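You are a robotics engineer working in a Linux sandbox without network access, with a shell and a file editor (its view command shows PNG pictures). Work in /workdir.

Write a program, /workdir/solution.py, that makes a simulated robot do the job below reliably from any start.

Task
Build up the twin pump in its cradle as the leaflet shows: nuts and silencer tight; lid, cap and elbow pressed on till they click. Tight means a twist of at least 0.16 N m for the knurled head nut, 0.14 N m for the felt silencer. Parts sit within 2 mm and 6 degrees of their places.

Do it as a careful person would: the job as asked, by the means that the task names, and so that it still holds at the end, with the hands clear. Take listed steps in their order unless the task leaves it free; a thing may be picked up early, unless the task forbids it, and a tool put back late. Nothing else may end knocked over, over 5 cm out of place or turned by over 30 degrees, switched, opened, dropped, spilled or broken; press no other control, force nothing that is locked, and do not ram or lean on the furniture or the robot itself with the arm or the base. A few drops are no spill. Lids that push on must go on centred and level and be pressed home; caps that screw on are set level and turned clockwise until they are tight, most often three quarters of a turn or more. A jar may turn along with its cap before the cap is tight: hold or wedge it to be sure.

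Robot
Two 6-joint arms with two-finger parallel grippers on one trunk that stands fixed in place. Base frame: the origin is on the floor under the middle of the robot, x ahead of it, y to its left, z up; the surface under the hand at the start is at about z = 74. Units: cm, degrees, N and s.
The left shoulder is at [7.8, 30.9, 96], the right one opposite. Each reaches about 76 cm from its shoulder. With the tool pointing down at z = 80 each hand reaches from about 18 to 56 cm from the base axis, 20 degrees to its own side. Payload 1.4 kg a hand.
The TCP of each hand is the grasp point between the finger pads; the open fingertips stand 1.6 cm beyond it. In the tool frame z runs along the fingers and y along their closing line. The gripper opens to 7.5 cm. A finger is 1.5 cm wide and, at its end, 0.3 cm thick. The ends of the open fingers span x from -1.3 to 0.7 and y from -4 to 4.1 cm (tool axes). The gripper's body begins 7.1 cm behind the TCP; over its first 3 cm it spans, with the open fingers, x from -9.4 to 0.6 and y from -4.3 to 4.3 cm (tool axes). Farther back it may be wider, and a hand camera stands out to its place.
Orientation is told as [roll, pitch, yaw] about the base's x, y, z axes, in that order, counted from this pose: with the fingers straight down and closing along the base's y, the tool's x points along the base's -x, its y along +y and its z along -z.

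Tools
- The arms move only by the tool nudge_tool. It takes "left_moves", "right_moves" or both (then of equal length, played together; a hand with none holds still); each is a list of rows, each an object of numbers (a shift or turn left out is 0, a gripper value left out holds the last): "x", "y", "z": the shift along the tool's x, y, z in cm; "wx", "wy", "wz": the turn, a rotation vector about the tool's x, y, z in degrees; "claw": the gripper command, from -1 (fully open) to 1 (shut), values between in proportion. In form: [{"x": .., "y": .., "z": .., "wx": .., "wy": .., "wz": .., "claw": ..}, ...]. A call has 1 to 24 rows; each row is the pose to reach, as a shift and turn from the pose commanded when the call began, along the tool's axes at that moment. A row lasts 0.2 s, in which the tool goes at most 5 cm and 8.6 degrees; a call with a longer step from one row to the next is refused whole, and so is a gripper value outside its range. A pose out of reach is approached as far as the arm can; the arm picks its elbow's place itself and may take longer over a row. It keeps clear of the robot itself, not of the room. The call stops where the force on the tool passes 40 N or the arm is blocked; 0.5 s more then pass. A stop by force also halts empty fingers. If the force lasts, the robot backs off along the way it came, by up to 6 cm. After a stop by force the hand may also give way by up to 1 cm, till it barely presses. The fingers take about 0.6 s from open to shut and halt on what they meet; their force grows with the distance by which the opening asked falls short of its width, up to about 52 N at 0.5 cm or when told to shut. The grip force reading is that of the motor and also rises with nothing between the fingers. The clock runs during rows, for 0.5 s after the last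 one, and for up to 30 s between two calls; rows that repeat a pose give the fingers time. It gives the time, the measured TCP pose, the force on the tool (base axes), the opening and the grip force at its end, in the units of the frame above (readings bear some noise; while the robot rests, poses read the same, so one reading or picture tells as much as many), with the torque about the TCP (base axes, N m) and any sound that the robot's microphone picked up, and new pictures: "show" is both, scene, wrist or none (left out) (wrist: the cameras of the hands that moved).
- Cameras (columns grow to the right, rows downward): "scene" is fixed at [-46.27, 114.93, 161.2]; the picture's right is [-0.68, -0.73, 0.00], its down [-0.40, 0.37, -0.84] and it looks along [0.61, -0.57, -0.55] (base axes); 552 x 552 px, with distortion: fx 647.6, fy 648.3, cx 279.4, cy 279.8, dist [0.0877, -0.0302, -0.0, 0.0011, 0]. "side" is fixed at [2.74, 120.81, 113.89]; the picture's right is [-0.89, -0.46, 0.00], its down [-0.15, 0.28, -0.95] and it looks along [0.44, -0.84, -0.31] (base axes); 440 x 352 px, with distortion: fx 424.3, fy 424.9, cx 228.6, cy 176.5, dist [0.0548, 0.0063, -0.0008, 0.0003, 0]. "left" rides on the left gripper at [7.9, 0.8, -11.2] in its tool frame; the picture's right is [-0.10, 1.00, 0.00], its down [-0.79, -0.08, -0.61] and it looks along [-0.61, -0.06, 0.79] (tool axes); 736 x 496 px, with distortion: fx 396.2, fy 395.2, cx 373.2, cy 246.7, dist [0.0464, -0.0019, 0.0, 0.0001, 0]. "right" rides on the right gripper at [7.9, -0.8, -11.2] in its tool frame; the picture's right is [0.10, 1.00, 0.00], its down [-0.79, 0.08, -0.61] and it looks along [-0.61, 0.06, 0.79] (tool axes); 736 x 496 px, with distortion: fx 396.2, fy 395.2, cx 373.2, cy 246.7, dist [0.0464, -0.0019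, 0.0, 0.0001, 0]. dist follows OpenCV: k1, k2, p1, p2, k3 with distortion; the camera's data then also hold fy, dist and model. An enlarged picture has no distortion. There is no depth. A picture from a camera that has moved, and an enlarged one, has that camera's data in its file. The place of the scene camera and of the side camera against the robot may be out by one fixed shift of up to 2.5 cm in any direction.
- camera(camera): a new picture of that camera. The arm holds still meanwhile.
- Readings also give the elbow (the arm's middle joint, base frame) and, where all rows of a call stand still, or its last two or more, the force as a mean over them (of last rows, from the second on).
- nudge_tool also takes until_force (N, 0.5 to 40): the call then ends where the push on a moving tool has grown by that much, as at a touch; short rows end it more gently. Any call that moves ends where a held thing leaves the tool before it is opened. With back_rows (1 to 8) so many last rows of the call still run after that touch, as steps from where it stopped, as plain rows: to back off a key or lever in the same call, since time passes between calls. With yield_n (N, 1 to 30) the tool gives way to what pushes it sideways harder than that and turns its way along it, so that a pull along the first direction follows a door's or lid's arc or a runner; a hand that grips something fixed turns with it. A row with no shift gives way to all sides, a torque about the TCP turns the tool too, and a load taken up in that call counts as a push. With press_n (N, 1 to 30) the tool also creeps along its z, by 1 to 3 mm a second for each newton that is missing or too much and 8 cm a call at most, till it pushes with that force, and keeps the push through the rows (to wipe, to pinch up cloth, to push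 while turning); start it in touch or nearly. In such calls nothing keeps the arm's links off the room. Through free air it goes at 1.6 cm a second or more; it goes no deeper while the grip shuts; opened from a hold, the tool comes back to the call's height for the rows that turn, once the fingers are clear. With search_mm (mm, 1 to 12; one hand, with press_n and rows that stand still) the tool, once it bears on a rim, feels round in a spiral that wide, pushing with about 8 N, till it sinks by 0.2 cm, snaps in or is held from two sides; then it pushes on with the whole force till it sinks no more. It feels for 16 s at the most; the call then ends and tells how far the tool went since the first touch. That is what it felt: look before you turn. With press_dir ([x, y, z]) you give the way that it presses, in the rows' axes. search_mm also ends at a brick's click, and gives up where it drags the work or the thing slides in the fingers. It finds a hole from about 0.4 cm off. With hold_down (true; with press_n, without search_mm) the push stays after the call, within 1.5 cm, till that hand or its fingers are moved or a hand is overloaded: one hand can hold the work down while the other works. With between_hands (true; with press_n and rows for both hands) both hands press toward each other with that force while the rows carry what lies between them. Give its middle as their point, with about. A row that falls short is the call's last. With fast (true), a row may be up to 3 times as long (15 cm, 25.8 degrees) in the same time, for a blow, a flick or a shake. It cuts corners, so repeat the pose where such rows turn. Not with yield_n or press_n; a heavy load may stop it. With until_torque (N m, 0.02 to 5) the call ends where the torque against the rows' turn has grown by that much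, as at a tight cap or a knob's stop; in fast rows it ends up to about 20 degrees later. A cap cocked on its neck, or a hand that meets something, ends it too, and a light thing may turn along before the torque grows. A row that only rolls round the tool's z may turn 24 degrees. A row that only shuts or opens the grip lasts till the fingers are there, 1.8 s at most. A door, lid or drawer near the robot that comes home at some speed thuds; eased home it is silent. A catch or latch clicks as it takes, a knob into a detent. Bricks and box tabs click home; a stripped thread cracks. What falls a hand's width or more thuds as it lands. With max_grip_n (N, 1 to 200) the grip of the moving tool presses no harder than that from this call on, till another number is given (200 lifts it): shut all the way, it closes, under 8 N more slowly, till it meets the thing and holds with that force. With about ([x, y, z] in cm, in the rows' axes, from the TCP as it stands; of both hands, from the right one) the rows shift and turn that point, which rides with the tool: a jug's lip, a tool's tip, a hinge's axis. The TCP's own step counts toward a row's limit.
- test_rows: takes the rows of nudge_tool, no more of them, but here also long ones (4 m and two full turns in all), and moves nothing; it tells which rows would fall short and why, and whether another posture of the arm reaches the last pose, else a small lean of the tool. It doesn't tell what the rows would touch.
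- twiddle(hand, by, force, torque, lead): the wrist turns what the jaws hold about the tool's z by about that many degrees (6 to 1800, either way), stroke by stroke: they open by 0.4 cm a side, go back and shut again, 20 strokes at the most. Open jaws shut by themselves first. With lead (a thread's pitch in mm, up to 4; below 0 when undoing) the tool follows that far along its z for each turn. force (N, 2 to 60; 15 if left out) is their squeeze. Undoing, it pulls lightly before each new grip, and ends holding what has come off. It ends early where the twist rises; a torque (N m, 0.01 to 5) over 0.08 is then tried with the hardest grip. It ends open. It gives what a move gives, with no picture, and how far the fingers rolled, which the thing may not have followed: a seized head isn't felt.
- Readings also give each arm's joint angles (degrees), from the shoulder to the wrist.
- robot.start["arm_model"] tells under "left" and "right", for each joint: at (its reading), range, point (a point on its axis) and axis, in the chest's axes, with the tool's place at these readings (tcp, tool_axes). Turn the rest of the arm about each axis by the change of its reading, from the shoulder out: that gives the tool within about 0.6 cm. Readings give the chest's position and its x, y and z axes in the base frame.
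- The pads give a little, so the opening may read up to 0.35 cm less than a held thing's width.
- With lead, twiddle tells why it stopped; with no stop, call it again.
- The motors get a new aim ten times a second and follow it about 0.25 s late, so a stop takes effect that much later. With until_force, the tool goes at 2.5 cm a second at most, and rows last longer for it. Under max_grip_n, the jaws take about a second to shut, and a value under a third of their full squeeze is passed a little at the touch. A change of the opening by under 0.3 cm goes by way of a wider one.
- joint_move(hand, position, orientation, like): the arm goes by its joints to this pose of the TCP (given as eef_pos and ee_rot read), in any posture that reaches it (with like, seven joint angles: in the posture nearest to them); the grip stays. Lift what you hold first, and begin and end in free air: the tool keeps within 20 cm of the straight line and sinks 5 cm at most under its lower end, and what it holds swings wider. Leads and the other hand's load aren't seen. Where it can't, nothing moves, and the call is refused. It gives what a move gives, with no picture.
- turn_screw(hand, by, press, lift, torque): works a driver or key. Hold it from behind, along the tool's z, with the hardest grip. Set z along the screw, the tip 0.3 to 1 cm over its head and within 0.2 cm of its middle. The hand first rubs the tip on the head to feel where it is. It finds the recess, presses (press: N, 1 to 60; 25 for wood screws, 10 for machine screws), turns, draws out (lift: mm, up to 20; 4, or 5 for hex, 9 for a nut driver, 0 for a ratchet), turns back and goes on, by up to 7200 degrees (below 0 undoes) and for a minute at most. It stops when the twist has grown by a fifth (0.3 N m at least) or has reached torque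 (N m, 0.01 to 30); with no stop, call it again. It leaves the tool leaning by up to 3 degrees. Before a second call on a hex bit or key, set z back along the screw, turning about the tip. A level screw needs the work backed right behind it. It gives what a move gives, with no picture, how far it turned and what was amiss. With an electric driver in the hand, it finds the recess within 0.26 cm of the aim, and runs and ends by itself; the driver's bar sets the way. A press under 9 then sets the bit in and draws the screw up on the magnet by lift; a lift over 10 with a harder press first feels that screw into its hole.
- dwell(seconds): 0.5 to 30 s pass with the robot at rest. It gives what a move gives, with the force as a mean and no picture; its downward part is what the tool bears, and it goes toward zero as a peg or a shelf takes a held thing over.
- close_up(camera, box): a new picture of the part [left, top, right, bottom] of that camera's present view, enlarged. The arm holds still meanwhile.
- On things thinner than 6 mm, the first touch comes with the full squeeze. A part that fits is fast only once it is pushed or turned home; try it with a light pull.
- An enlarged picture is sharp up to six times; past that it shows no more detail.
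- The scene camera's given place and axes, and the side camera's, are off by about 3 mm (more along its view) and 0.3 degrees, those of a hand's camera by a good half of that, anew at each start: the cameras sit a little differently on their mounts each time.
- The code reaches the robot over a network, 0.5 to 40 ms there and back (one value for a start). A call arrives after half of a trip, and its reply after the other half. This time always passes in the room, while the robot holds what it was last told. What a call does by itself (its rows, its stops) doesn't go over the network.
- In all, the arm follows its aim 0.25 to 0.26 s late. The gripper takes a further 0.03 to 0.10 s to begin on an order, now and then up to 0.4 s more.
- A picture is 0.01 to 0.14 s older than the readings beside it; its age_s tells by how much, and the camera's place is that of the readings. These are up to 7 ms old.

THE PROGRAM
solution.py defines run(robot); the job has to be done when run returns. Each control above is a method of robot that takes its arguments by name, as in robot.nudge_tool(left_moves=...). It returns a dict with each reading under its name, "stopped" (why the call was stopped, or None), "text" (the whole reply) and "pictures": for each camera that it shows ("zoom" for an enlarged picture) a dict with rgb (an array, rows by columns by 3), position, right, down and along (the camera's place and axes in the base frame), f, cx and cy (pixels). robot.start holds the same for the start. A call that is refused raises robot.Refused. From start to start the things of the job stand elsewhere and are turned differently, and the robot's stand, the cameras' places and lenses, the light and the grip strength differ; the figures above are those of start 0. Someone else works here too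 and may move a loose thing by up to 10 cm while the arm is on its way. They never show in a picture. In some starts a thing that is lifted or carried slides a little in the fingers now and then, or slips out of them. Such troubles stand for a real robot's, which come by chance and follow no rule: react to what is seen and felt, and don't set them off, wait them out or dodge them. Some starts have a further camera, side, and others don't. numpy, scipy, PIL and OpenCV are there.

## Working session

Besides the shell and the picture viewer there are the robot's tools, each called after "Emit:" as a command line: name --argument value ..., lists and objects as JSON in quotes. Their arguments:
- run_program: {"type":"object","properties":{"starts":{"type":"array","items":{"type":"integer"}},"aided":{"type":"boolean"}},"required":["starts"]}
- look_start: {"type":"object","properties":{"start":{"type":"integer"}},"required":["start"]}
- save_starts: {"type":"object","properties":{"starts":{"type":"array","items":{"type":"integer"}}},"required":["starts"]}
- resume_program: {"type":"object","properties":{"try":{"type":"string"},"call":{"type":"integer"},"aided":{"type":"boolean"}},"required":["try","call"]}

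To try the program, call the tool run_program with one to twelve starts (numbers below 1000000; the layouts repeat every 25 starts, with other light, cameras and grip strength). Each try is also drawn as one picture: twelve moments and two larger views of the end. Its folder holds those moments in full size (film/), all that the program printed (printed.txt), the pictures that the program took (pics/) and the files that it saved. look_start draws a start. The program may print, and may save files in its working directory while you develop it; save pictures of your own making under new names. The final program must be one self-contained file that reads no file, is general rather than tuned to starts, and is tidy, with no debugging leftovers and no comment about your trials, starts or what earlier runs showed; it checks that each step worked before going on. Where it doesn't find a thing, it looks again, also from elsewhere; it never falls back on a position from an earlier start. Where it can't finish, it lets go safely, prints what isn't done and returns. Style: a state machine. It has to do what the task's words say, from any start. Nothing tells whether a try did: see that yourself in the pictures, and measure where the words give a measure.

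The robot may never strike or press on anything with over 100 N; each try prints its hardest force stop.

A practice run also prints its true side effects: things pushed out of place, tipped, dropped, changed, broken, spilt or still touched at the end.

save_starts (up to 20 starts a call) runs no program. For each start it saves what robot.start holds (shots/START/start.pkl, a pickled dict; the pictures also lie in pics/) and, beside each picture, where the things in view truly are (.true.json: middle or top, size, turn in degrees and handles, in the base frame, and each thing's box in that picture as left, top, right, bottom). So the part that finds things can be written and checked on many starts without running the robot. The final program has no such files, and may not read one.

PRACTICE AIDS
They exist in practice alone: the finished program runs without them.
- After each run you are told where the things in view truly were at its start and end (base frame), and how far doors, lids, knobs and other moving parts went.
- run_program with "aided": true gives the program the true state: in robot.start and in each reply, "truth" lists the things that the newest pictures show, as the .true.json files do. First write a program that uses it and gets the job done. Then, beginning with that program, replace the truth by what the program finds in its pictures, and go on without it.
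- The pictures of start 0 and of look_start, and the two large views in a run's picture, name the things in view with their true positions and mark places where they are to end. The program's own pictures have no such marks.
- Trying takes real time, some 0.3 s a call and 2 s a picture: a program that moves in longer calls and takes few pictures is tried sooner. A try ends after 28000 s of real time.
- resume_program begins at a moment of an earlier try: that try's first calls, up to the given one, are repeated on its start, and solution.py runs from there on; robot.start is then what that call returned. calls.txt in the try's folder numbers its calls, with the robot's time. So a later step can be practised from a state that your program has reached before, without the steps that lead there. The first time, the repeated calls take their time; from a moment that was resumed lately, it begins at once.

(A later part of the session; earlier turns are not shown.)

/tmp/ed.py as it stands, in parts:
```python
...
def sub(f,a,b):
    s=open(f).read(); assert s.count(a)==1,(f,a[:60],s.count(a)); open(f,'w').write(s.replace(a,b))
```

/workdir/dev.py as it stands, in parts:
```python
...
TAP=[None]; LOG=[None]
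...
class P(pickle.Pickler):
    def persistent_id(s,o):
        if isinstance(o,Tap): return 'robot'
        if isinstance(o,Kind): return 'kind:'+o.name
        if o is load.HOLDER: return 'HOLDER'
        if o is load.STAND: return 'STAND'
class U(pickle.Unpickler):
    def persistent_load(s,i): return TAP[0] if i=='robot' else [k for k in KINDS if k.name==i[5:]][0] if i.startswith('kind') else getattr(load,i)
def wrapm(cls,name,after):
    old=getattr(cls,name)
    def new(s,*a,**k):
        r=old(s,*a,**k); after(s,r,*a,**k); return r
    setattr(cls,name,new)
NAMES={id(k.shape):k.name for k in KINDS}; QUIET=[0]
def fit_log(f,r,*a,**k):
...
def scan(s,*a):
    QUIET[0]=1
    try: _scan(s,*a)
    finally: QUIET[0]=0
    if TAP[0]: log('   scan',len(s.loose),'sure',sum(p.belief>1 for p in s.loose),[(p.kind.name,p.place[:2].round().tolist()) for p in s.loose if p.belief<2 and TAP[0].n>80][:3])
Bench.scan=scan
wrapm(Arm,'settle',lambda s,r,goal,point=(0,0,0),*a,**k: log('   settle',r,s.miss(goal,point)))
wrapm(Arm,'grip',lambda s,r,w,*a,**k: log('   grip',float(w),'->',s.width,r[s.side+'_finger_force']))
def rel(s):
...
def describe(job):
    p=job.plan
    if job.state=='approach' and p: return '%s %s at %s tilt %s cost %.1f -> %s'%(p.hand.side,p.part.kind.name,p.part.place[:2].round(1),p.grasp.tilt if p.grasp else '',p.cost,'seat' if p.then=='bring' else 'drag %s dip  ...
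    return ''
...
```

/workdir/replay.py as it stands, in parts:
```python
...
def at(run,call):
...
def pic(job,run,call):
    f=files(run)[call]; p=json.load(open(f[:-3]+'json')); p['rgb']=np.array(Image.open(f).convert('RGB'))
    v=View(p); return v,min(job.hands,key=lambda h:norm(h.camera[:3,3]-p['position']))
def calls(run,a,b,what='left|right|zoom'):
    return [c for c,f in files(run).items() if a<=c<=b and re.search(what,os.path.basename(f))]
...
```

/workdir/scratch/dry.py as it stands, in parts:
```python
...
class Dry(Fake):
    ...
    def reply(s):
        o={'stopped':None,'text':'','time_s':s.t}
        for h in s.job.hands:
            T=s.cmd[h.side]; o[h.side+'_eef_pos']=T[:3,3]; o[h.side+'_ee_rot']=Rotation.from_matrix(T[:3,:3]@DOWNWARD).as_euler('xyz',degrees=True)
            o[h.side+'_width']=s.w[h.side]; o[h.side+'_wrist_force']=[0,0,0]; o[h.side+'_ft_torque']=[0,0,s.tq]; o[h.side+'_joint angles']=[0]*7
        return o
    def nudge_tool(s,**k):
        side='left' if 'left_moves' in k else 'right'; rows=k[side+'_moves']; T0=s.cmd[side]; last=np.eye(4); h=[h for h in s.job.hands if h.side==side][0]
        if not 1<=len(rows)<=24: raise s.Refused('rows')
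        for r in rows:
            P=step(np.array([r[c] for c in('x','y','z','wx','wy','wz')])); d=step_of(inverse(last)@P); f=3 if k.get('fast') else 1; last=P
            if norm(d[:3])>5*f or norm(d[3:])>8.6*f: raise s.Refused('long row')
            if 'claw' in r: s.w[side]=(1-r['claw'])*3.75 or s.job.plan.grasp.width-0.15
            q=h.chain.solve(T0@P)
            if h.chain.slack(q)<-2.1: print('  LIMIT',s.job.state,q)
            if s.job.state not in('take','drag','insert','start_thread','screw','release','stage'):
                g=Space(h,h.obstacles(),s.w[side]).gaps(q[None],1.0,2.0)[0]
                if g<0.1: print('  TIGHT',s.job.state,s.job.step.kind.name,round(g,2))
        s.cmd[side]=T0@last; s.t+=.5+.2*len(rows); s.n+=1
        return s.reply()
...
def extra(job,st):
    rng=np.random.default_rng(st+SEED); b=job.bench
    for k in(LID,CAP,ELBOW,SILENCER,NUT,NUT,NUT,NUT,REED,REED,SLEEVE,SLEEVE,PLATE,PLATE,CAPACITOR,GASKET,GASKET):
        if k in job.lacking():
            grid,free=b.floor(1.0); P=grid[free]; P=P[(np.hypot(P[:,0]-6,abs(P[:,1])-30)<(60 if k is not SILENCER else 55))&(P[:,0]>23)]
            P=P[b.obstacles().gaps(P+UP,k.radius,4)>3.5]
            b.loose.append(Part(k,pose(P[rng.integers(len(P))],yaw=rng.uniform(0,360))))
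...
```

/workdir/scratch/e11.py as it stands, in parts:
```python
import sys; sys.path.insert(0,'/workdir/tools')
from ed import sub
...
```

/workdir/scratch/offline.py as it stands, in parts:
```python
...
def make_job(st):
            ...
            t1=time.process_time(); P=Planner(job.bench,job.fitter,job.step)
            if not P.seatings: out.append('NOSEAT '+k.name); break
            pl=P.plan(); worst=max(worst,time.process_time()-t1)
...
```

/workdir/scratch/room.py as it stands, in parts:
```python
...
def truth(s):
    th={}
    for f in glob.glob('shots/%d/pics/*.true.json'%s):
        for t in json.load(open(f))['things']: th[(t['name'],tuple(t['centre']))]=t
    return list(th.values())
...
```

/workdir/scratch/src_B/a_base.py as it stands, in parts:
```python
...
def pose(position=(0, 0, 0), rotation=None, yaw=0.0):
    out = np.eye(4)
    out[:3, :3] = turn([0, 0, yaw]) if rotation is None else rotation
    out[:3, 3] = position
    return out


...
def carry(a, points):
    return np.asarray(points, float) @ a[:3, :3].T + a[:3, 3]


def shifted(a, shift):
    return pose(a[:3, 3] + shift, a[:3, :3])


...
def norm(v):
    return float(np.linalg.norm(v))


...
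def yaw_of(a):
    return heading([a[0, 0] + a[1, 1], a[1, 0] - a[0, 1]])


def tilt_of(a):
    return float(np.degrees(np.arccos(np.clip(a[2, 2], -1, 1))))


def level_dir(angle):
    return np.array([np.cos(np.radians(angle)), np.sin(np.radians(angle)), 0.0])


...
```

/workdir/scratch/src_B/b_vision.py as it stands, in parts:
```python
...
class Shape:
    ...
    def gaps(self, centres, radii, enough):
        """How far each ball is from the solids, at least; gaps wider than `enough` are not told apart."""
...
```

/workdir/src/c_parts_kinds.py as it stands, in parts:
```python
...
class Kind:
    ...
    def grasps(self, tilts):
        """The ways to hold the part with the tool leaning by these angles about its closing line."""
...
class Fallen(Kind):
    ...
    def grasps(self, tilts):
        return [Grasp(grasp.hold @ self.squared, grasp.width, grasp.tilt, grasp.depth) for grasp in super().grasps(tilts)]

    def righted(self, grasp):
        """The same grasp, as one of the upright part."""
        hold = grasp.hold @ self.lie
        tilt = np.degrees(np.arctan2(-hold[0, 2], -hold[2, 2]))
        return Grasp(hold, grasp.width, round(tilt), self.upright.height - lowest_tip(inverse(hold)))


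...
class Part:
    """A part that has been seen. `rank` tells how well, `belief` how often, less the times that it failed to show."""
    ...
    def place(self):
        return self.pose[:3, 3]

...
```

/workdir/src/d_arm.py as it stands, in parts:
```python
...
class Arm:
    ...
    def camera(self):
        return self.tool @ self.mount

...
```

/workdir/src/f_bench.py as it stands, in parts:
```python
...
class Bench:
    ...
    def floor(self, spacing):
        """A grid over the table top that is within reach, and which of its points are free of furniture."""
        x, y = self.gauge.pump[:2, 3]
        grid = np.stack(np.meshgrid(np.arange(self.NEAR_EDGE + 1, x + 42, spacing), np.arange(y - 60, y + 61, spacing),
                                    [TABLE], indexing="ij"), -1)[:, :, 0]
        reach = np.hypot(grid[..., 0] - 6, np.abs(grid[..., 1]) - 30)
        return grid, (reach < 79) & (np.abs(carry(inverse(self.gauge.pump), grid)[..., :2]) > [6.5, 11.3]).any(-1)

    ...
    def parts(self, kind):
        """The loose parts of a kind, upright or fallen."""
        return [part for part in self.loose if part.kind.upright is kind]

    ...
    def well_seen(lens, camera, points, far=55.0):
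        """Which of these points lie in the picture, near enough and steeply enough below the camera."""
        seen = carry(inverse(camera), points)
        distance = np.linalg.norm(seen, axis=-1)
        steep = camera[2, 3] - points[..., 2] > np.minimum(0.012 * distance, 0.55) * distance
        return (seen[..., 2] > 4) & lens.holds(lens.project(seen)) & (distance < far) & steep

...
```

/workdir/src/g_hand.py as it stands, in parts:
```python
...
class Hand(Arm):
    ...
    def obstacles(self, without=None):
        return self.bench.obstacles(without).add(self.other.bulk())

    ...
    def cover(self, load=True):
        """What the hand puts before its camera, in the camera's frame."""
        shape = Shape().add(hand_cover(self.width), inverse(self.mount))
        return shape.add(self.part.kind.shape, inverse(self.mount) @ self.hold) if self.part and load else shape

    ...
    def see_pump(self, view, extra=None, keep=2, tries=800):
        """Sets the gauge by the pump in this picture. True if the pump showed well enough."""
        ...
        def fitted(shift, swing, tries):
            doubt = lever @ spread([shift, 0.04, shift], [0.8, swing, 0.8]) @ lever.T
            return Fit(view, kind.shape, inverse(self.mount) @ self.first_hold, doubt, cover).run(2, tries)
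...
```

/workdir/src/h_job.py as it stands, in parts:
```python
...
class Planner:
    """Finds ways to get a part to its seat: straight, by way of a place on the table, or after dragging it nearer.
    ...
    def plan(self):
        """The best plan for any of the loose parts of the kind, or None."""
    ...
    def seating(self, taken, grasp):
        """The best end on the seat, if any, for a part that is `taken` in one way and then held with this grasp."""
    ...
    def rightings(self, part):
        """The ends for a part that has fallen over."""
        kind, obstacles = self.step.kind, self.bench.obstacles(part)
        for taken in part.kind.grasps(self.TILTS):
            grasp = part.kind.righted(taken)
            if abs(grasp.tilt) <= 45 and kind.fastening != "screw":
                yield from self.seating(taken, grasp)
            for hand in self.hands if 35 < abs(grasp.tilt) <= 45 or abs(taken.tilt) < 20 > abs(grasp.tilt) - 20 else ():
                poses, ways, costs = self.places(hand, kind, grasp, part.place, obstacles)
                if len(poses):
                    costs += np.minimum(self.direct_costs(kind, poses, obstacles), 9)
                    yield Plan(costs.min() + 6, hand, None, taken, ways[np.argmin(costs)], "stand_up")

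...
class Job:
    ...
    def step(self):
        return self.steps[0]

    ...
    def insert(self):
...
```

```bash
cd /workdir && cat tools/ed.py && cat > scratch/e12.py <<'E'
import sys; sys.path.insert(0,'/workdir/tools')
from ed import sub
sub('/workdir/dev.py',"        if isinstance(o,Kind): return 'kind:'+o.name\n","        if isinstance(o,Kind): return 'kind:'+o.name+('' if o is o.upright else ':%d'%o.upright.fallen.index(o))\n")
sub('/workdir/dev.py',"    def persistent_load(s,i): return TAP[0] if i=='robot' else [k for k in KINDS if k.name==i[5:]][0] if i.startswith('kind') else getattr(load,i)\n",
"""    def persistent_load(s,i):
        if not i.startswith('kind'): return TAP[0] if i=='robot' else getattr(load,i)
        w=i.split(':'); k=[k for k in KINDS if k.name==w[1]][0]
        return k.fallen[int(w[2])] if len(w)>2 else k
def form(k): return k.name+('' if k is k.upright else '~%d'%k.upright.fallen.index(k))
""")
sub('/workdir/dev.py',"NAMES={id(k.shape):k.name for k in KINDS}","NAMES={id(f.shape):form(f) for k in KINDS for f in [k]+k.fallen}")
sub('/workdir/dev.py',"r[s.side+'_finger_force']","s.reply[s.side+'_finger_force']")
sub('/workdir/dev.py',"[(p.kind.name,p.place[:2].round().tolist()) for p in s.loose if p.belief<2 and TAP[0].n>80][:3]","[(form(p.kind),p.place[:2].round().tolist()) for p in s.loose if (p.belief<2 or p.kind is not p.kind.upright) and TAP[0].n>80][:3]")
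sub('/workdir/dev.py',"p.hand.side,p.part.kind.name,p.part.place","p.hand.side,form(p.part.kind),p.part.place")
sub('/workdir/scratch/offline.py',"if not P.seatings:","if not P.ends[k]:")
sub('/workdir/scratch/dry.py',"'release','stage')","'release','stage','stand_up','set_down')")
E
./py scratch/e12.py && ./py -c "
import time; t=time.time()
from dev import *
print(time.time()-t)
for k in KINDS:
  for f in k.fallen:
    print(form(f), 'h %.2f r %.2f inner %.2f'%(f.height,f.radius,f.inner), [ (g.tilt, f.righted(g).tilt) for g in f.grasps([-30,0,45,55])])
"; sed -n 1,200p src/b_vision.py
```

```text
import re
def sub(f,a,b):
    s=open(f).read(); assert s.count(a)==1,(f,a[:60],s.count(a)); open(f,'w').write(s.replace(a,b))
0.8818356990814209
silencer~0 h 3.20 r 3.83 inner 1.60 [(-30, 60), (-30, -120), (0, 90), (0, -90), (45, 135), (45, -45), (55, 145), (55, -35)]
capacitor~0 h 3.00 r 4.55 inner 1.50 [(-30, 60), (-30, -120), (0, 90), (0, -90), (45, 135), (45, -45), (55, 145), (55, -35)]
elbow~0 h 1.56 r 2.33 inner 0.73 [(-30, -120), (-30, 60), (0, -90), (0, 90), (45, -45), (45, 135), (55, -35), (55, 145)]
elbow~1 h 3.07 r 2.25 inner 0.96 [(-30, 10), (-30, -70), (0, 40), (0, -40), (45, 85), (45, 5), (55, 95), (55, 15)]
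elbow~2 h 1.56 r 2.33 inner 0.73 [(-30, 60), (-30, -120), (0, 90), (0, -90), (45, 135), (45, -45), (55, 145), (55, -35)]
elbow~3 h 3.07 r 2.25 inner 0.96 [(-30, 10), (-30, -70), (0, 40), (0, -40), (45, 85), (45, 5), (55, 95), (55, 15)]
elbow~4 h 2.90 r 1.87 inner 0.78 [(-30, -120), (-30, 60), (0, -90), (0, 90), (45, -45), (45, 135), (55, -35), (55, 145)]
nut~0 h 2.08 r 1.15 inner 0.50 [(-30, 60), (-30, -120), (0, 90), (0, -90), (45, 135), (45, -45), (55, 145), (55, -35)]
# ---------------------------------------------------------------- shapes and their fit to pictures

def outline(length, width, radius=0.0, centre=(0, 0), corners=6):
    """Counter-clockwise corner points of a rounded rectangle."""
    points = []
    for quarter, (sx, sy) in enumerate(((1, 1), (-1, 1), (-1, -1), (1, -1))):
        for angle in np.linspace(0, np.pi / 2, corners if radius else 1) + quarter * np.pi / 2:
            points.append([sx * (length / 2 - radius) + radius * np.cos(angle),
                           sy * (width / 2 - radius) + radius * np.sin(angle)])
    return np.array(points) + centre


def circle(radius, centre=(0, 0), corners=48):
    angles = np.arange(corners) * 2 * np.pi / corners
    return radius * np.c_[np.cos(angles), np.sin(angles)] + centre


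def at_height(points, z):
    return np.c_[points, np.full(len(points), float(z))]


class Solid:
    """A convex body."""

    def __init__(self, planes, corners):
        self.planes, self.corners = planes, corners
        self.low, self.high = corners.min(0), corners.max(0)
        self.centre = (self.low + self.high) / 2
        self.radius = np.linalg.norm(corners - self.centre, axis=1).max()


class Shape:
    """Edges that show in a picture, and convex solids that hide edges."""

    def __init__(self, spacing=0.25, contrast=1.0):
        self.spacing, self.contrast = spacing, contrast
        self.points, self.tangents = np.zeros((0, 3)), np.zeros((0, 3))
        self.posts, self.solids = [], []

    def line(self, corners, closed=False):
        corners = np.array(corners, float)
        if closed:
            corners = np.r_[corners, corners[:1]]
        run = np.r_[0, np.cumsum(np.linalg.norm(np.diff(corners, axis=0), axis=1))]
        count = max(int(run[-1] / self.spacing + 0.37), 14 if closed else 2)
        marks = (np.arange(count) + 0.5) * run[-1] / count

        def along(s):
            return np.stack([np.interp(s, run, c) for c in corners.T], 1)
        self.points = np.r_[self.points, along(marks)]
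        self.tangents = np.r_[self.tangents, unit(along(marks + 0.02) - along(marks - 0.02))]
        return self

    def loop(self, points, z):
        return self.line(at_height(points, z), closed=True)

    def ring(self, radius, z, centre=(0, 0)):
        return self.loop(circle(radius, centre), z)

    def post(self, radius, start, end):
        """A round bar, of which the two flanks show."""
        self.posts.append((radius, np.array(start, float), np.array(end, float)))
        return self

    def solid(self, corners):
        corners = np.array(corners, float)
        self.solids.append(Solid(np.unique(ConvexHull(corners).equations.round(4), axis=0), corners))
        return self

    def prism(self, points, low, high):
        return self.solid(np.r_[at_height(points, low), at_height(points, high)])

    def block(self, points, low, high):
        return self.prism(points, low, high).loop(points, low).loop(points, high)

    def column(self, radius, low, high, centre=(0, 0)):
        self.post(radius, (*centre, low), (*centre, high))
        return self.prism(circle(radius, centre, 20), low, high)

    def add(self, other, where=np.eye(4), edges=True):
        rotation, shift = where[:3, :3], where[:3, 3]
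        if edges:
            self.points = np.r_[self.points, carry(where, other.points)]
            self.tangents = np.r_[self.tangents, other.tangents @ rotation.T]
            self.posts += [(r, carry(where, a), carry(where, b)) for r, a, b in other.posts]
        for solid in other.solids:
            normals = solid.planes[:, :3] @ rotation.T
            self.solids.append(Solid(np.c_[normals, solid.planes[:, 3] - normals @ shift], carry(where, solid.corners)))
        return self

    def hides(self, eye, points, grow=-0.03):
        """Tells for each point whether a solid lies between it and the eye."""
        hidden = np.zeros(len(points), bool)
        rays = points - eye
        directions = unit(rays)
        for solid in self.solids:
            planes, offset = solid.planes, solid.centre - eye
            near = np.flatnonzero(~hidden & (offset @ offset - (directions @ offset) ** 2 < (solid.radius + 0.3) ** 2))
            if not len(near):
                continue
            rate = rays[near] @ planes[:, :3].T
            rate[np.abs(rate) < 1e-9] = 1e-9
            cross = (grow - planes[:, :3] @ eye - planes[:, 3]) / rate
            enter = np.where(rate < 0, cross, 0).max(1)
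            leave = np.where(rate > 0, cross, 1).min(1)
            hidden[near] = np.maximum(enter, 0) < np.minimum(leave, 1)
        return hidden

    def edges(self, eye):
        """Points and tangents of all edges as seen from the eye, hidden ones included."""
        points, tangents = [self.points], [self.tangents]
        for radius, start, end in self.posts:
            axis = unit(end - start)
            toward = eye - start - axis * ((eye - start) @ axis)
            ratio = min(radius / max(norm(toward), 1e-6), 1.0)
            toward = unit(toward)
            count = max(int(norm(end - start) / self.spacing + 0.37), 2)
            spine = start + np.outer((np.arange(count) + 0.5) / count, end - start)
            for side in (-1, 1):
                points.append(spine + radius * (ratio * toward + side * np.sqrt(1 - ratio ** 2) * np.cross(axis, toward)))
                tangents.append(np.tile(axis, (count, 1)))
        return np.concatenate(points), np.concatenate(tangents)

    def gaps(self, centres, radii, enough):
        """How far each ball is from the solids, at least; gaps wider than `enough` are not told apart."""
        flat = centres.reshape(-1, 3)
        radii = np.broadcast_to(radii, centres.shape[:-1]).ravel()
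        gaps = np.full(len(flat), float(enough))
        low, high = flat.T - radii - enough, flat.T + radii + enough
        lowest, highest = low.min(1), high.max(1)
        for solid in self.solids:
            if (lowest > solid.high).any() or (highest < solid.low).any():
                continue
            near = np.flatnonzero((low[2] < solid.high[2]) & (low[1] < solid.high[1]) & (high[1] > solid.low[1]))
            near = near[(low[0, near] < solid.high[0]) & (high[0, near] > solid.low[0])]
            outside = (flat[near] @ solid.planes[:, :3].T + solid.planes[:, 3]).max(1)
            beyond = np.maximum(np.maximum(solid.low - flat[near], flat[near] - solid.high), 0)
            outside = np.where(outside > 0, np.maximum(outside, np.linalg.norm(beyond, axis=1)), outside)
            gaps[near] = np.minimum(gaps[near], outside - radii[near])
        return gaps.reshape(centres.shape[:-1])


class View:
    """One picture with its lens."""

    BINS = 8

    def __init__(self, picture):
        self.rgb = np.ascontiguousarray(picture["rgb"], np.uint8)
        self.size = np.array(self.rgb.shape[1::-1])
        self.focal = np.array([picture["f"], picture.get("fy", picture["f"])], float)
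        self.centre = np.array([picture["cx"], picture["cy"]], float)
        self.dist = np.array(picture.get("dist", np.zeros(5)), float)
        self.stated = pose(picture["position"], Rotation.from_matrix(
            np.c_[picture["right"], picture["down"], picture["along"]]).as_matrix())
        self._slopes = self._distances = self._colours = None

    def project(self, points):
        depth = np.maximum(points[..., 2], 0.5)
        x, y = points[..., 0] / depth, points[..., 1] / depth
        if self.dist.any():
            k1, k2, p1, p2, _ = self.dist
            r2 = np.minimum(x * x + y * y, 3.0)
            gain = 1 + r2 * (k1 + k2 * r2) + 2 * (p2 * x + p1 * y)
            x, y = x * gain + p2 * r2, y * gain + p1 * r2
        return np.stack([x * self.focal[0] + self.centre[0], y * self.focal[1] + self.centre[1]], -1)

    def rays(self, pixels):
        flat = (np.asarray(pixels, float).reshape(-1, 1, 2) - self.centre) / self.focal
        flat = cv2.undistortPoints(flat, np.eye(3), self.dist)[:, 0]
        return np.c_[flat, np.ones(len(flat))]

    def holds(self, pixels, border=3):
        x, y = pixels[..., 0], pixels[..., 1]
        return (x > border) & (y > border) & (x < self.size[0] - 1 - border) & (y < self.size[1] - 1 - border)

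    def colours(self):
        """For each colour name, how well each pixel fits it, from 0 to 1."""
        if self._colours is None:
            red, green, blue = cv2.split(cv2.GaussianBlur(self.rgb.astype(np.float32), (0, 0), 0.9))
            light = (red + green + blue) / 3 + 6
            greens = np.array([(green - red) / 0.42, (green - blue) / 0.2]) / light
            greenish = greens.min(0)[::4, ::4] > 0.3
            if greenish.mean() > 0.25:
                greens /= np.median(greens[:, ::4, ::4][:, greenish], axis=1).clip(0.55, 1)[:, None, None]
            greenness = greens.min(0)
            level = light / self.mat_light(light, greenness > 0.55)
            warmth, redness = (np.minimum(red, green) - blue) / light, (red - green) / light

            def over(value, low, high):
                return np.clip((value - low) / (high - low), 0, 1)
            maps = {"mat": over(greenness, 0.35, 0.65) * over(level, 0.25, 0.45),
                    "red": over(redness, 0.35, 0.7) * over(warmth, 0.4, 0.25),
                    "copper": over(redness, 0.2, 0.4) * over(warmth, 0.15, 0.3),
                    "yellow": over(warmth, 0.15, 0.4) * over(redness, 0.6, 0.4) * over(redness, -0.15, -0.03),
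                    "blue": over((blue - np.maximum(red, green)) / light, 0.12, 0.35)}
            maps["plain"] = 1 - np.max(list(maps.values()), 0)
            maps["dark"] = np.maximum(maps["plain"] * over(level, 1.3, 0.9), over(level, 0.7, 0.5))
            maps["light"] = maps["plain"] * over(level, 0.9, 1.3)
            maps["paper"] = over(level, 1.1, 1.5) * over((red - blue) / light, -0.12, -0.04)
```

```bash
cd /workdir && sed -n 200,420p src/b_vision.py | grep -n "class \|def " ; cat > scratch/fall1.py <<'E'
from replay import *
import dev
run,a,b=sys.argv[1],int(sys.argv[2]),int(sys.argv[3]); crops=[];labs=[]
for c in calls(run,a,b,'left|right'):
    job=at(run,c); v,h=pic(job,run,c); B=job.bench
    h.see_pump(v); B.loose=[p for p in B.loose if p.kind is not ELBOW]
    t=time.process_time(); B.scan(v,h.camera,h.cover(),job.needed+ELBOW.fallen+SILENCER.fallen); t=time.process_time()-t
    out=[(form(p.kind),p.place.round(1).tolist(),round(yaw_of(p.pose)),round(tilt_of(p.pose)),round(p.rank,2)) for p in B.loose if p.kind.upright is ELBOW or p.kind is not p.kind.upright]
    P=np.array(eval(sys.argv[4])); print(c,h.side,'d %.0f'%norm(h.camera[:3,3]-P),B.well_seen(v,h.camera,P[None])[0],out,'%.1fs'%t,flush=True)
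E
./py scratch/fall1.py 029_start145 1445 1520 "[40.5,4,75]" | cut -c1-200; ./py scratch/fall1.py 029_start146 1534 1600 "[59,15,75]" | cut -c1-200
```

```text
5:    def mat_light(self, light, mat):
11:    def colour(self, name, pixels):
17:    def slopes(self):
28:    def distances(self):
48:    def peaks(self, pixels, normals, reach, contrast=1.0, count=4):
67:class Fit:
74:    def __init__(self, view, shape, guess, doubt, cover=None):
81:    def visible(self, where):
91:    def linearise(self, where, points, tangents):
100:    def search(self, keep=3, tries=1500):
135:    def refine(self, where, blurs=(4.0, 2.2, 1.2)):
165:    def run(self, keep=3, tries=1500):
171:    def temper(self):
184:    def left(self):
189:    def offset(self):
195:class Paint:
201:    def __init__(self, *groups):
204:    def match(self, view, poses, hidden=None, count=None):
1445 left d 23 True [('elbow~1', [40.3, 3.7, 73.9], 53, 1, np.float64(0.68))] 1.7s
1449 left d 42 True [('elbow~1', [40.4, 3.8, 74.0], 57, 3, np.float64(0.53))] 1.5s
1452 left d 42 True [] 2.2s
1454 left d 44 True [('elbow~1', [40.3, 3.7, 74.0], 48, 5, np.float64(0.36))] 0.9s
1456 left d 59 False [] 0.8s
1458 left d 47 True [] 0.7s
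1460 left d 76 False [] 0.7s
1462 left d 66 False [] 0.3s
1465 left d 34 True [] 1.5s
1467 left d 42 True [] 0.4s
1469 left d 56 False [] 0.9s
1472 left d 52 True [] 0.3s
1474 left d 84 False [] 0.7s
1476 left d 37 True [('elbow~1', [40.3, 3.9, 74.0], 53, 1, np.float64(0.61))] 1.6s
1481 right d 61 False [] 0.9s
1483 right d 41 False [] 0.7s
1486 left d 44 False [] 0.3s
1488 left d 76 False [] 0.8s
1490 left d 41 True [('elbow~1', [40.3, 4.0, 74.0], 59, 2, np.float64(0.53))] 0.9s
1492 left d 55 False [] 0.3s
1494 left d 42 True [] 1.3s
1496 left d 48 False [] 0.3s
1499 left d 43 False [] 0.6s
1502 left d 57 False [] 0.7s
1504 left d 42 False [] 0.3s
1507 left d 79 False [] 0.7s
1510 right d 54 False [] 0.6s
1512 right d 68 False [] 0.3s
1514 right d 53 True [] 0.8s
1517 right d 43 False [] 0.9s
1519 right d 39 True [] 1.9s
1534 left d 25 True [('elbow~0', [59.8, 15.4, 74.0], -4, 8, np.float64(0.55))] 1.5s
1540 left d 40 True [('elbow~0', [59.8, 15.5, 74.0], 2, 3, np.float64(0.51))] 1.5s
1542 left d 41 True [('elbow~0', [59.7, 15.5, 74.0], 7, 6, np.float64(0.47))] 1.2s
1545 left d 23 True [('elbow~0', [59.9, 15.6, 74.0], -1, 7, np.float64(0.66))] 1.2s
1549 left d 40 True [('elbow~0', [59.7, 15.4, 74.0], -1, 4, np.float64(0.48))] 1.7s
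1551 left d 41 True [('elbow~0', [59.8, 15.5, 74.0], 1, 3, np.float64(0.5))] 1.3s
1554 left d 23 True [('elbow~0', [59.7, 15.4, 74.0], -2, 4, np.float64(0.61))] 1.3s
1559 left d 44 True [('elbow~0', [59.7, 15.4, 74.0], 0, 7, np.float64(0.47))] 1.5s
1561 left d 35 True [('elbow~0', [59.6, 15.4, 74.0], 0, 2, np.float64(0.5))] 1.5s
1564 left d 31 False [] 0.4s
1566 left d 48 True [] 0.8s
1568 left d 72 False [] 0.7s
1570 left d 57 False [] 1.1s
1572 left d 46 False [] 0.7s
1575 left d 40 True [] 0.6s
1578 left d 88 False [] 0.4s
1580 left d 45 True [('elbow~0', [59.6, 15.4, 74.0], -1, 3, np.float64(0.47))] 1.7s
1582 left d 68 False [] 0.7s
1584 left d 50 True [] 0.7s
1586 left d 52 False [] 0.7s
1589 left d 71 False [] 0.8s
1593 right d 50 False [] 0.8s
1596 right d 68 False [] 0.7s
1598 right d 50 False [] 0.8s
```

```bash
cd /workdir && cat > scratch/e13.py <<'E'
import sys; sys.path.insert(0,'/workdir/tools')
from ed import sub
f='/workdir/src/h_job.py'
sub(f,'''            if abs(grasp.tilt) <= 45 and kind.fastening != "screw":
                yield from self.seating(taken, grasp)
            for hand in self.hands if 35 < abs(grasp.tilt) <= 45 or abs(taken.tilt) < 20 > abs(grasp.tilt) - 20 else ():
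''','''            if abs(grasp.tilt) <= 60:
                yield from self.seating(taken, grasp)
            for hand in self.hands if abs(grasp.tilt) <= 55 and kind.fastening != "click" else ():
''')
E
./py scratch/e13.py; cat > scratch/mc_fall.py <<'E'
from dry import *
import dev
from dev import form
def solve(job,part,rounds=6):
    out=[]
    for rnd in range(rounds):
        t1=time.process_time(); pl=Planner(job.bench,job.fitter,job.step).plan(); t1=time.process_time()-t1
        if pl is None: return False,out+['NONE %.0fs'%t1]
        out.append('%s:%s%d(%.0fs)'%(pl.then,pl.hand.side[0].upper(),pl.grasp.tilt,t1))
        if pl.then=='bring': return True,out
        if pl.then=='drag': part.pose=shifted(part.pose,pl.target)
        else: part.pose,part.rest=pl.target,0.0
        if pl.then=='stand_up': part.kind=part.kind.upright
    return False,out
if __name__=='__main__':
  kind=eval(sys.argv[1]); rng=np.random.default_rng(int(sys.argv[2]))
  for st in map(int,sys.argv[3:]):
    job=make_job(st); extra(job,st); b=job.bench
    while job.step.kind is not kind:
        k=job.step.kind; b.loose.remove(b.parts(k)[0]); b.fitted.append(Part(k,job.steps.pop(0).seat))
    old=b.parts(kind); [b.loose.remove(p) for p in old]
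    for f in kind.fallen[:2]+kind.fallen[4:]:
      for rep in range(2 if kind is not ELBOW else 1):
        grid,free=b.floor(1.0); P=grid[free]; P=P[(np.hypot(P[:,0]-6,abs(P[:,1])-30)<58)&(P[:,0]>23)]
        P=P[b.obstacles().gaps(P+UP,f.radius,4)>2]
        p=Part(f,pose(P[rng.integers(len(P))],yaw=rng.uniform(0,360))); p.belief=4; b.loose.append(p); at=p.place[:2].round(); y=yaw_of(p.pose)
        ok,out=solve(job,p); b.loose.remove(p); print(st,form(f),at,'%.0f'%y,ok,' '.join(out),flush=True)
E
cd scratch; (timeout 280 ../py mc_fall.py ELBOW 0 0 1 2 3 5 8 > ../tmp_a.txt 2>&1 &) ; timeout 280 ../py mc_fall.py SILENCER 0 0 1 2 3 5 > ../tmp_b.txt 2>&1; sleep 1; cat ../tmp_a.txt ../tmp_b.txt
```

```text
Traceback (most recent call last):
  File "/workdir/scratch/mc_fall.py", line 18, in <module>
    job=make_job(st); extra(job,st); b=job.bench
  File "/workdir/scratch/offline.py", line 9, in make_job
    job=Job(Fake(st)); b=job.bench; C=centre(st)
                                      ~~~~~~^^^^
  File "/workdir/scratch/room.py", line 8, in centre
    p=[t for t in truth(s) if 'pipe' in t['name']][0]['centre']; return np.array([p[0]+14,p[1],74.])
      ~~~~~~~~~~~~~~~~~~~~~~~~~~~~~~~~~~~~~~~~~~~~^^^
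IndexError: list index out of range
Traceback (most recent call last):
  File "/workdir/scratch/mc_fall.py", line 18, in <module>
    job=make_job(st); extra(job,st); b=job.bench
  File "/workdir/scratch/offline.py", line 9, in make_job
    job=Job(Fake(st)); b=job.bench; C=centre(st)
                                      ~~~~~~^^^^
  File "/workdir/scratch/room.py", line 8, in centre
    p=[t for t in truth(s) if 'pipe' in t['name']][0]['centre']; return np.array([p[0]+14,p[1],74.])
      ~~~~~~~~~~~~~~~~~~~~~~~~~~~~~~~~~~~~~~~~~~~~^^^
IndexError: list index out of range
```

```bash
cd /workdir && cat scratch/room.py | head -12; ls shots | tr '\n' ' '; ./py -c "
import sys; sys.path.insert(0,'scratch')
from room import *
import os
print([s for s in range(25) if os.path.exists('shots/%d'%s) and any('pipe' in t['name'] for t in truth(s))])"
```

```text
from protos import *
def truth(s):
    th={}
    for f in glob.glob('shots/%d/pics/*.true.json'%s):
        for t in json.load(open(f))['things']: th[(t['name'],tuple(t['centre']))]=t
    return list(th.values())
def centre(s):
    p=[t for t in truth(s) if 'pipe' in t['name']][0]['centre']; return np.array([p[0]+14,p[1],74.])
if __name__=='__main__':
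  imgs=[]
  for s in (3,6,9,13,19,8):
    d=pickle.load(open('shots/%d/start.pkl'%s,'rb')); v=View(d['pictures']['scene']); C=centre(s)
0 1 10 11 12 13 14 15 16 17 18 19 2 20 21 22 23 24 3 4 5 6 7 8 9 [0, 1, 2, 3, 4, 5, 6, 7, 8, 9, 10, 11, 12, 13, 14, 15, 16, 17, 18, 19, 20, 21, 22, 23, 24]
```

```bash
cd /workdir; cat py; (timeout 280 ./py scratch/mc_fall.py ELBOW 0 0 1 2 3 5 8 > tmp_a.txt 2>&1 &) ; timeout 280 ./py scratch/mc_fall.py SILENCER 0 0 1 2 3 5 > tmp_b.txt 2>&1; sleep 1; cat tmp_a.txt tmp_b.txt
```

```text
#!/bin/bash
PYTHONPATH=/workdir:/workdir/scratch:$PYTHONPATH exec python3 "$@"
0 elbow~0 [ 54. -28.] 97 False stage:R0(6s) NONE 5s
0 elbow~1 [48. 49.] 15 True bring:L0(3s)
0 elbow~4 [26. -7.] -67 False NONE 6s
1 elbow~0 [24. 11.] -31 False NONE 6s
1 elbow~1 [40. 64.] -97 True bring:L40(3s)
1 elbow~4 [ 44. -25.] -164 False stage:R0(5s) NONE 4s
2 elbow~0 [42.  5.] -66 False NONE 5s
2 elbow~1 [58. 43.] 1 True bring:L15(3s)
2 elbow~4 [ 36. -21.] 12 False stage:R0(4s) NONE 5s
3 elbow~0 [56. -4.] -97 False stage:R35(4s) NONE 5s
3 elbow~1 [56. 45.] -49 True bring:L-15(3s)
3 elbow~4 [28. 74.] -165 False stage:L5(5s) NONE 4s
5 elbow~0 [26. 15.] 152 False NONE 6s
5 elbow~1 [34.  3.] 10 True bring:L5(4s)
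5 elbow~4 [24. -8.] -119 False NONE 5s
8 elbow~0 [26. -4.] -127 False NONE 4s
8 elbow~1 [30. 28.] 138 True stage:L0(6s) bring:R40(3s)
8 elbow~4 [ 46. -52.] -1 False stage:R0(4s) NONE 4s
0 silencer~0 [54. 24.] 97 True bring:L-35(31s)
0 silencer~0 [46. 52.] 15 True stage:L0(29s) bring:L-35(30s)
1 silencer~0 [ 26. -26.] -67 True stage:R10(23s) bring:L-35(16s)
1 silencer~0 [24.  9.] -31 True bring:L-30(17s)
2 silencer~0 [ 40. -19.] -97 True stand_up:R-35(16s) bring:L0(1s)
2 silencer~0 [ 44. -18.] -164 True stand_up:R51(15s) bring:L0(1s)
3 silencer~0 [42. 39.] -66 True stage:L-10(22s) bring:L-35(17s)
3 silencer~0 [60. 16.] 1 False NONE 20s
5 silencer~0 [36. -1.] 12 True stage:R0(20s) bring:L-35(16s)
```

```bash
cd /workdir; sed -i 's/for hand in self.hands if abs(grasp.tilt) <= 55 and kind.fastening != "click" else ():/for hand in self.hands if abs(grasp.tilt) <= 55 else ():/' src/h_job.py; (timeout 400 ./py scratch/mc_fall.py ELBOW 0 0 1 2 3 > tmp_a.txt 2>&1 &) ; timeout 200 ./py scratch/mc_fall.py CAPACITOR 0 0 1 2 > tmp_b.txt 2>&1; timeout 200 ./py scratch/mc_fall.py NUT 0 0 1 >> tmp_b.txt 2>&1; sleep 1; cat tmp_a.txt tmp_b.txt
```

```text
0 elbow~0 [ 54. -28.] 97 True stage:R0(19s) stand_up:R48(13s) bring:L0(1s)
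0 capacitor~0 [58. 24.] 97 True bring:L-35(11s)
0 capacitor~0 [52. 22.] 15 True stage:L0(13s) bring:L-35(10s)
1 capacitor~0 [24. 67.] -67 True stand_up:L40(9s) bring:L10(0s)
1 capacitor~0 [ 24. -18.] -31 True stand_up:R-35(8s) bring:L10(0s)
2 capacitor~0 [36. -7.] -97 True stand_up:R45(8s) bring:L10(0s)
2 capacitor~0 [38. 42.] -164 True stand_up:L40(10s) bring:L10(0s)
0 nut~0 [54. -5.] 97 True bring:L48(9s)
0 nut~0 [48. 27.] 15 False NONE 11s
1 nut~0 [24. 78.] -67 True stand_up:L51(8s) bring:L0(0s)
1 nut~0 [24. 15.] -31 True bring:L-30(8s)
```

```bash
cd /workdir; cat tmp_a.txt; cat > scratch/mc_move.py <<'E'
from mc_fall import *
rng=np.random.default_rng(int(sys.argv[1])); n=bad=0
for st in map(int,sys.argv[2:]):
    job=make_job(st); extra(job,st); b=job.bench
    while job.steps:
        k=job.step.kind; p=b.parts(k)[0]; twins=b.parts(k)[1:]
        if not p.rest:
          for rep in range(1):
            old=p.pose
            for _ in range(50):
                new=shifted(old,rng.uniform(4,10)*level_dir(rng.uniform(0,360)))@pose(yaw=rng.uniform(-30,30)); pts=carry(new,k.bulk)
                if pts[:,0].min()>17 and b.obstacles(p).gaps(pts,0,2).min()>0.4: break
            p.pose=new; at=p.place[:2].round(1); y=yaw_of(new); g=b.obstacles(p).gaps(pts,0,9).min()
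            keep=b.parts; b.parts=lambda kind:[p]
            ok,out=solve(job,p); b.parts=keep; n+=1; bad+=not ok
            if not ok: print(st,k.name,at,'yaw %.0f gap %.1f r %.0f'%(y,g,np.hypot(at[0]-6,abs(at[1])-30)),' '.join(out),flush=True)
        b.loose.remove(p); b.fitted.append(Part(k,job.steps.pop(0).seat))
    print('=',st,n,bad,flush=True)
E
timeout 560 ./py scratch/mc_move.py 0 0 1 2 3 4 5 6 7 8 9 10 11 12 > tmp_b.txt 2>&1; cat tmp_a.txt tmp_b.txt
```

```text
0 elbow~0 [ 54. -28.] 97 True stage:R0(19s) stand_up:R48(13s) bring:L0(1s)
0 elbow~1 [48. 49.] 15 True bring:L0(89s)
0 elbow~0 [ 54. -28.] 97 True stage:R0(19s) stand_up:R48(13s) bring:L0(1s)
0 elbow~1 [48. 49.] 15 True bring:L0(89s)
0 elbow~4 [26. -7.] -67 True stage:L0(15s) stand_up:R51(14s) bring:L0(1s)
1 elbow~0 [24. 11.] -31 True stage:L-15(18s) stand_up:L48(13s) bring:L0(1s)
1 elbow~1 [40. 64.] -97 True bring:L40(93s)
1 elbow~4 [ 44. -25.] -164 True stage:R0(14s) stand_up:L51(11s) bring:L10(1s)
2 elbow~0 [42.  5.] -66 True stage:R-20(14s) stand_up:R48(13s) bring:L10(1s)
0 nut [62.8 80.5] yaw -44 gap 8.5 r 76 NONE 13s
= 0 17 1
= 1 34 1
2 capacitor [69.9 69.1] yaw -151 gap 9.0 r 75 NONE 2s
= 2 51 2
3 lid [52.2 21.3] yaw 98 gap 0.8 r 47 NONE 21s
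= 3 68 3
= 4 85 3
= 5 102 3
6 black head [79.7 57.3] yaw 56 gap 5.9 r 79 NONE 1s
= 6 119 4
= 7 136 4
8 black head [ 80.3 -14.3] yaw 91 gap 6.9 r 76 NONE 14s
= 8 153 5
= 9 170 5
= 10 187 5
11 valve plate [78.6 26.2] yaw 102 gap 7.1 r 73 NONE 11s
11 reed valve [53.6 28.1] yaw 29 gap 2.7 r 48 NONE 25s
= 11 204 7
= 12 221 7
```

```bash
cd /workdir; sed -i 's/for hand in self.hands if abs(grasp.tilt) <= 55 else ():/for hand in self.hands if abs(grasp.tilt) <= 55 and abs(grasp.tilt) + abs(taken.tilt) > 80 else ():/' src/h_job.py; grep -n "TROUBLE\|CHOOSE" runs/029_start135/log.txt | tail -12; cat > scratch/t135.py <<'E'
from replay import *
run=sys.argv[1]; job=at(run,int(sys.argv[2])); B=job.bench
print([(p.kind.name,p.place.round(1),round(yaw_of(p.pose))) for p in B.parts(job.step.kind)])
B.fixtures=[(STAND if len(s.solids)!=1 or s.solids[0].high[1]<8 else HOLDER,w) for s,w in B.fixtures]
t=time.process_time(); pl=Planner(B,job.fitter,job.step).plan(); job.plan=pl; job.state='approach'; print(pl and describe(job),time.process_time()-t)
E

```

```text
450: 456  553.5 CHOOSE reed valve  cpu 103
492: 494  596.9 CHOOSE reed valve  cpu 108
499: 499  608.9 CHOOSE reed valve  cpu 113
527: 529  641.8 CHOOSE reed valve  cpu 120
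536: 536  655.0 TROUBLE take
542: 541  661.5 CHOOSE reed valve  cpu 122
549: 545  664.0 CHOOSE reed valve  cpu 124
550: 545  664.0 TROUBLE choose
556: 549  696.1 CHOOSE reed valve  cpu 151
580: 575  760.3 TROUBLE choose
586: 579  792.4 CHOOSE reed valve  cpu 194
590: 584  807.4 TROUBLE choose
```

```bash
cd /workdir; sed -n 492,549p runs/029_start135/log.txt | cut -c1-170; ./py scratch/t135.py 029_start135 545
```

```text
 494  596.9 CHOOSE reed valve  cpu 108
 494  596.9 APPROACH reed valve right reed valve at [19.   5.4] tilt -10 cost 3.1 -> [23.5  0.1] cpu 111
 496  604.2    grip 4.91 -> 4.92 0.10
 498  608.9    fit pump 0.00 0 [0. 0. 0. 0. 0. 0.]
 498  608.9    scan 12 sure 12 []
 499  608.9    fit reed valve 1.00 22 [-0.17 -0.2   0.01  0.01  0.01 -0.52]
 499  608.9    see None [19.    5.44 74.  ] -72.70 tips [18.97  5.78 82.48]
 499  608.9 CHOOSE reed valve  cpu 113
 499  608.9 APPROACH reed valve right reed valve at [19.   5.4] tilt -10 cost 4.6 -> [23.5  0.1] cpu 116
 501  614.1    fit pump 0.00 0 [0. 0. 0. 0. 0. 0.]
 501  614.1    scan 12 sure 12 []
 502  614.1    fit reed valve 1.00 43 [-0.02 -0.2   0.03  0.03  0.02 -0.3 ]
 502  614.1 TAKE reed valve  cpu 118
 504  617.2    fit reed valve 0.00 0 [0. 0. 0. 0. 0. 0.]
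 504  617.2    see None [18.81  5.39 74.  ] -73.00 tips [18.67  5.44 75.93]
 509  621.4    settle False [ 0.02 -0.15 -0.2  -0.56 -0.14 -0.25]
 512  623.7    settle False [ 0.01 -0.24 -0.2  -1.27  0.66 -0.45]
 513  624.7    grip 3.91 -> 3.90 0.10
 514  625.6    grip 0.00 -> 3.28 57.60
 516  627.6    fit reed valve 0.97 110 [-0.01  0.07  0.05 -0.04 -0.39  0.48]
 516  627.6    hold [-0.01 -0.01 -0.16 -1.05 -0.89  0.26]
 516  627.6 STAGE reed valve  cpu 118
 518  629.3    fit pump 0.00 0 [0. 0. 0. 0. 0. 0.]
 518  629.3    scan 11 sure 11 []
 518  629.3    fit reed valve 0.87 111 [ 0.    0.06  0.03  0.56 -0.39  0.36]
 518  629.3    hold [ 0.   -0.01 -0.17 -0.45 -0.9   0.14]
 520  633.0    settle True [ 0.03  0.19 -0.05  0.33 -0.03  0.21]
 521  633.8    sink 0.39 0.36 [-14.13 -26.18  -0.04  -0.53   0.12 -60.6 ] [-3.5 -4.   4.1] 0
 522  634.5    sink 0.17 0.21 [-14.25 -26.12  -0.25  -0.53   0.12 -60.54] [-1.4 -2.1  1.8] 0
 523  635.3    sink 0.15 0.02 [-14.2  -26.11  -0.27  -0.49   0.04 -60.39] [-2.  -2.1  4. ] 0
 524  636.0    sink 0.15 -0.01 [-14.23 -26.11  -0.26  -0.54   0.12 -60.49] [0.6 0.5 3.2] 0
 525  637.0    bear [-0. -0. -2.] [-14.09 -26.2   -0.23  -0.47   0.11 -60.71] [1.2 1.  2.6] 0
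 526  637.9    bear [0. 0. 0.] [-14.12 -26.23  -0.19  -0.55   0.22 -60.63] [1.2 1.6 0.1] 0
 527  639.1    grip 4.01 -> 3.98 0.00
 528  640.0    grip 4.91 -> 4.88 0.10
 529  641.8 CHOOSE reed valve  cpu 120
 529  641.8 APPROACH reed valve left reed valve at [23.5 -0.3] tilt 0 cost 0.8 -> seat cpu 120
 531  647.5    grip 2.70 -> 2.70 0.00
 533  652.0    fit pump 0.00 0 [0. 0. 0. 0. 0. 0.]
 533  652.0    scan 12 sure 12 []
 534  652.0    fit reed valve 0.99 138 [-0.05  0.07  0.01  0.03  0.07  0.16]
 534  652.0 TAKE reed valve  cpu 122
 536  655.0    fit reed valve 0.13 133 [ 0.06  0.62 -0.    0.11  0.01  0.06]
 536  655.0    see False [23.53 -0.2  74.  ] -60.09 tips [23.52 -0.07 75.42]
 536  655.0 TROUBLE take
 536  655.0 RECOVER reed valve  cpu 122
 537  656.3    bear [0. 0. 0.] [23.47 -0.06 75.44] [-1.2  1.5 -0.1] 2
 538  657.5    grip 3.90 -> 3.89 0.10
 540  660.6    bear [0. 0. 0.] [ 22.03 -51.96 100.29] [ 0.8 -2.   0.7] 0
 541  661.5    grip 6.08 -> 6.08 0.10
 541  661.5 CHOOSE reed valve  cpu 122
 541  661.5 APPROACH reed valve left reed valve at [23.5 -0.2] tilt 0 cost 2.3 -> seat cpu 123
 542  663.0    grip 2.70 -> 2.70 0.00
 544  664.0    fit pump 0.00 0 [0. 0. 0. 0. 0. 0.]
 544  664.0    scan 13 sure 12 [('reed valve', [18.0, -9.0])]
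 545  664.0    fit reed valve 0.03 138 [ 0.05  0.15  0.    0.01  0.01 -1.64]
 545  664.0    see False [23.53 -0.2  74.  ] -60.09 tips [23.53 -0.12 82.75]
 545  664.0 CHOOSE reed valve  cpu 124
[]
None 0.254465017
```

```bash
cd /workdir; ./py scratch/t135.py 029_start135 575; cat scratch/why.py; ./py scratch/why.py 029_start135 575 2>&1 | head -40
```

```text
[]
None 0.324594594
from replay import *
run,call=sys.argv[1],int(sys.argv[2])
job=at(run,call); kind=job.step.kind
parts=[p for p in job.bench.loose if p.kind is kind]
if len(sys.argv)>3: parts=[Part(kind,pose([float(sys.argv[3]),float(sys.argv[4]),TABLE],yaw=float(sys.argv[5])))]; parts[0].rest=float(sys.argv[6]); parts[0].pose=parts[0].level; job.bench.loose=[p for p in job.bench.loose if p.kind is not kind]+parts
for part in parts:
    print(part.place,yaw_of(part.pose),part.rest,part.belief)
    ob=job.bench.obstacles(part)
    for h in job.hands:
        out=[]
        for g in kind.grasps(range(-30,56,10)):
            for way in kind.alike(part.level):
                t=g.tool(way); js=np.array([h.joints_for(withdrawn(t,1.5,z)) for z in (0,4,8.5)])
                sl=h.slack(js).min()
                if sl<-5: continue
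                sp=Space(h,ob,g.wide); gap=sp.room(js,1.2,2.0); own=sp.own_gaps(js,1.2).min()
                out.append((g.tilt,g.width,round(yaw_of(way)),round(sl),round(gap[0].min(),1),round(gap[1].min(),1),round(own,1)))
        print(h.side,out)
print([(p.kind.name,p.place[:2].round().tolist()) for p in job.bench.loose if norm(p.place-parts[0].place)<16], job.bench.furniture().solids[-1].low,job.bench.furniture().solids[-1].high)
Traceback (most recent call last):
  File "/workdir/scratch/why.py", line 19, in <module>
    print([(p.kind.name,p.place[:2].round().tolist()) for p in job.bench.loose if norm(p.place-parts[0].place)<16], job.bench.furniture().solids[-1].low,job.bench.furniture().solids[-1].high)
                                                                                               ~~~~~^^^
IndexError: list index out of range
```

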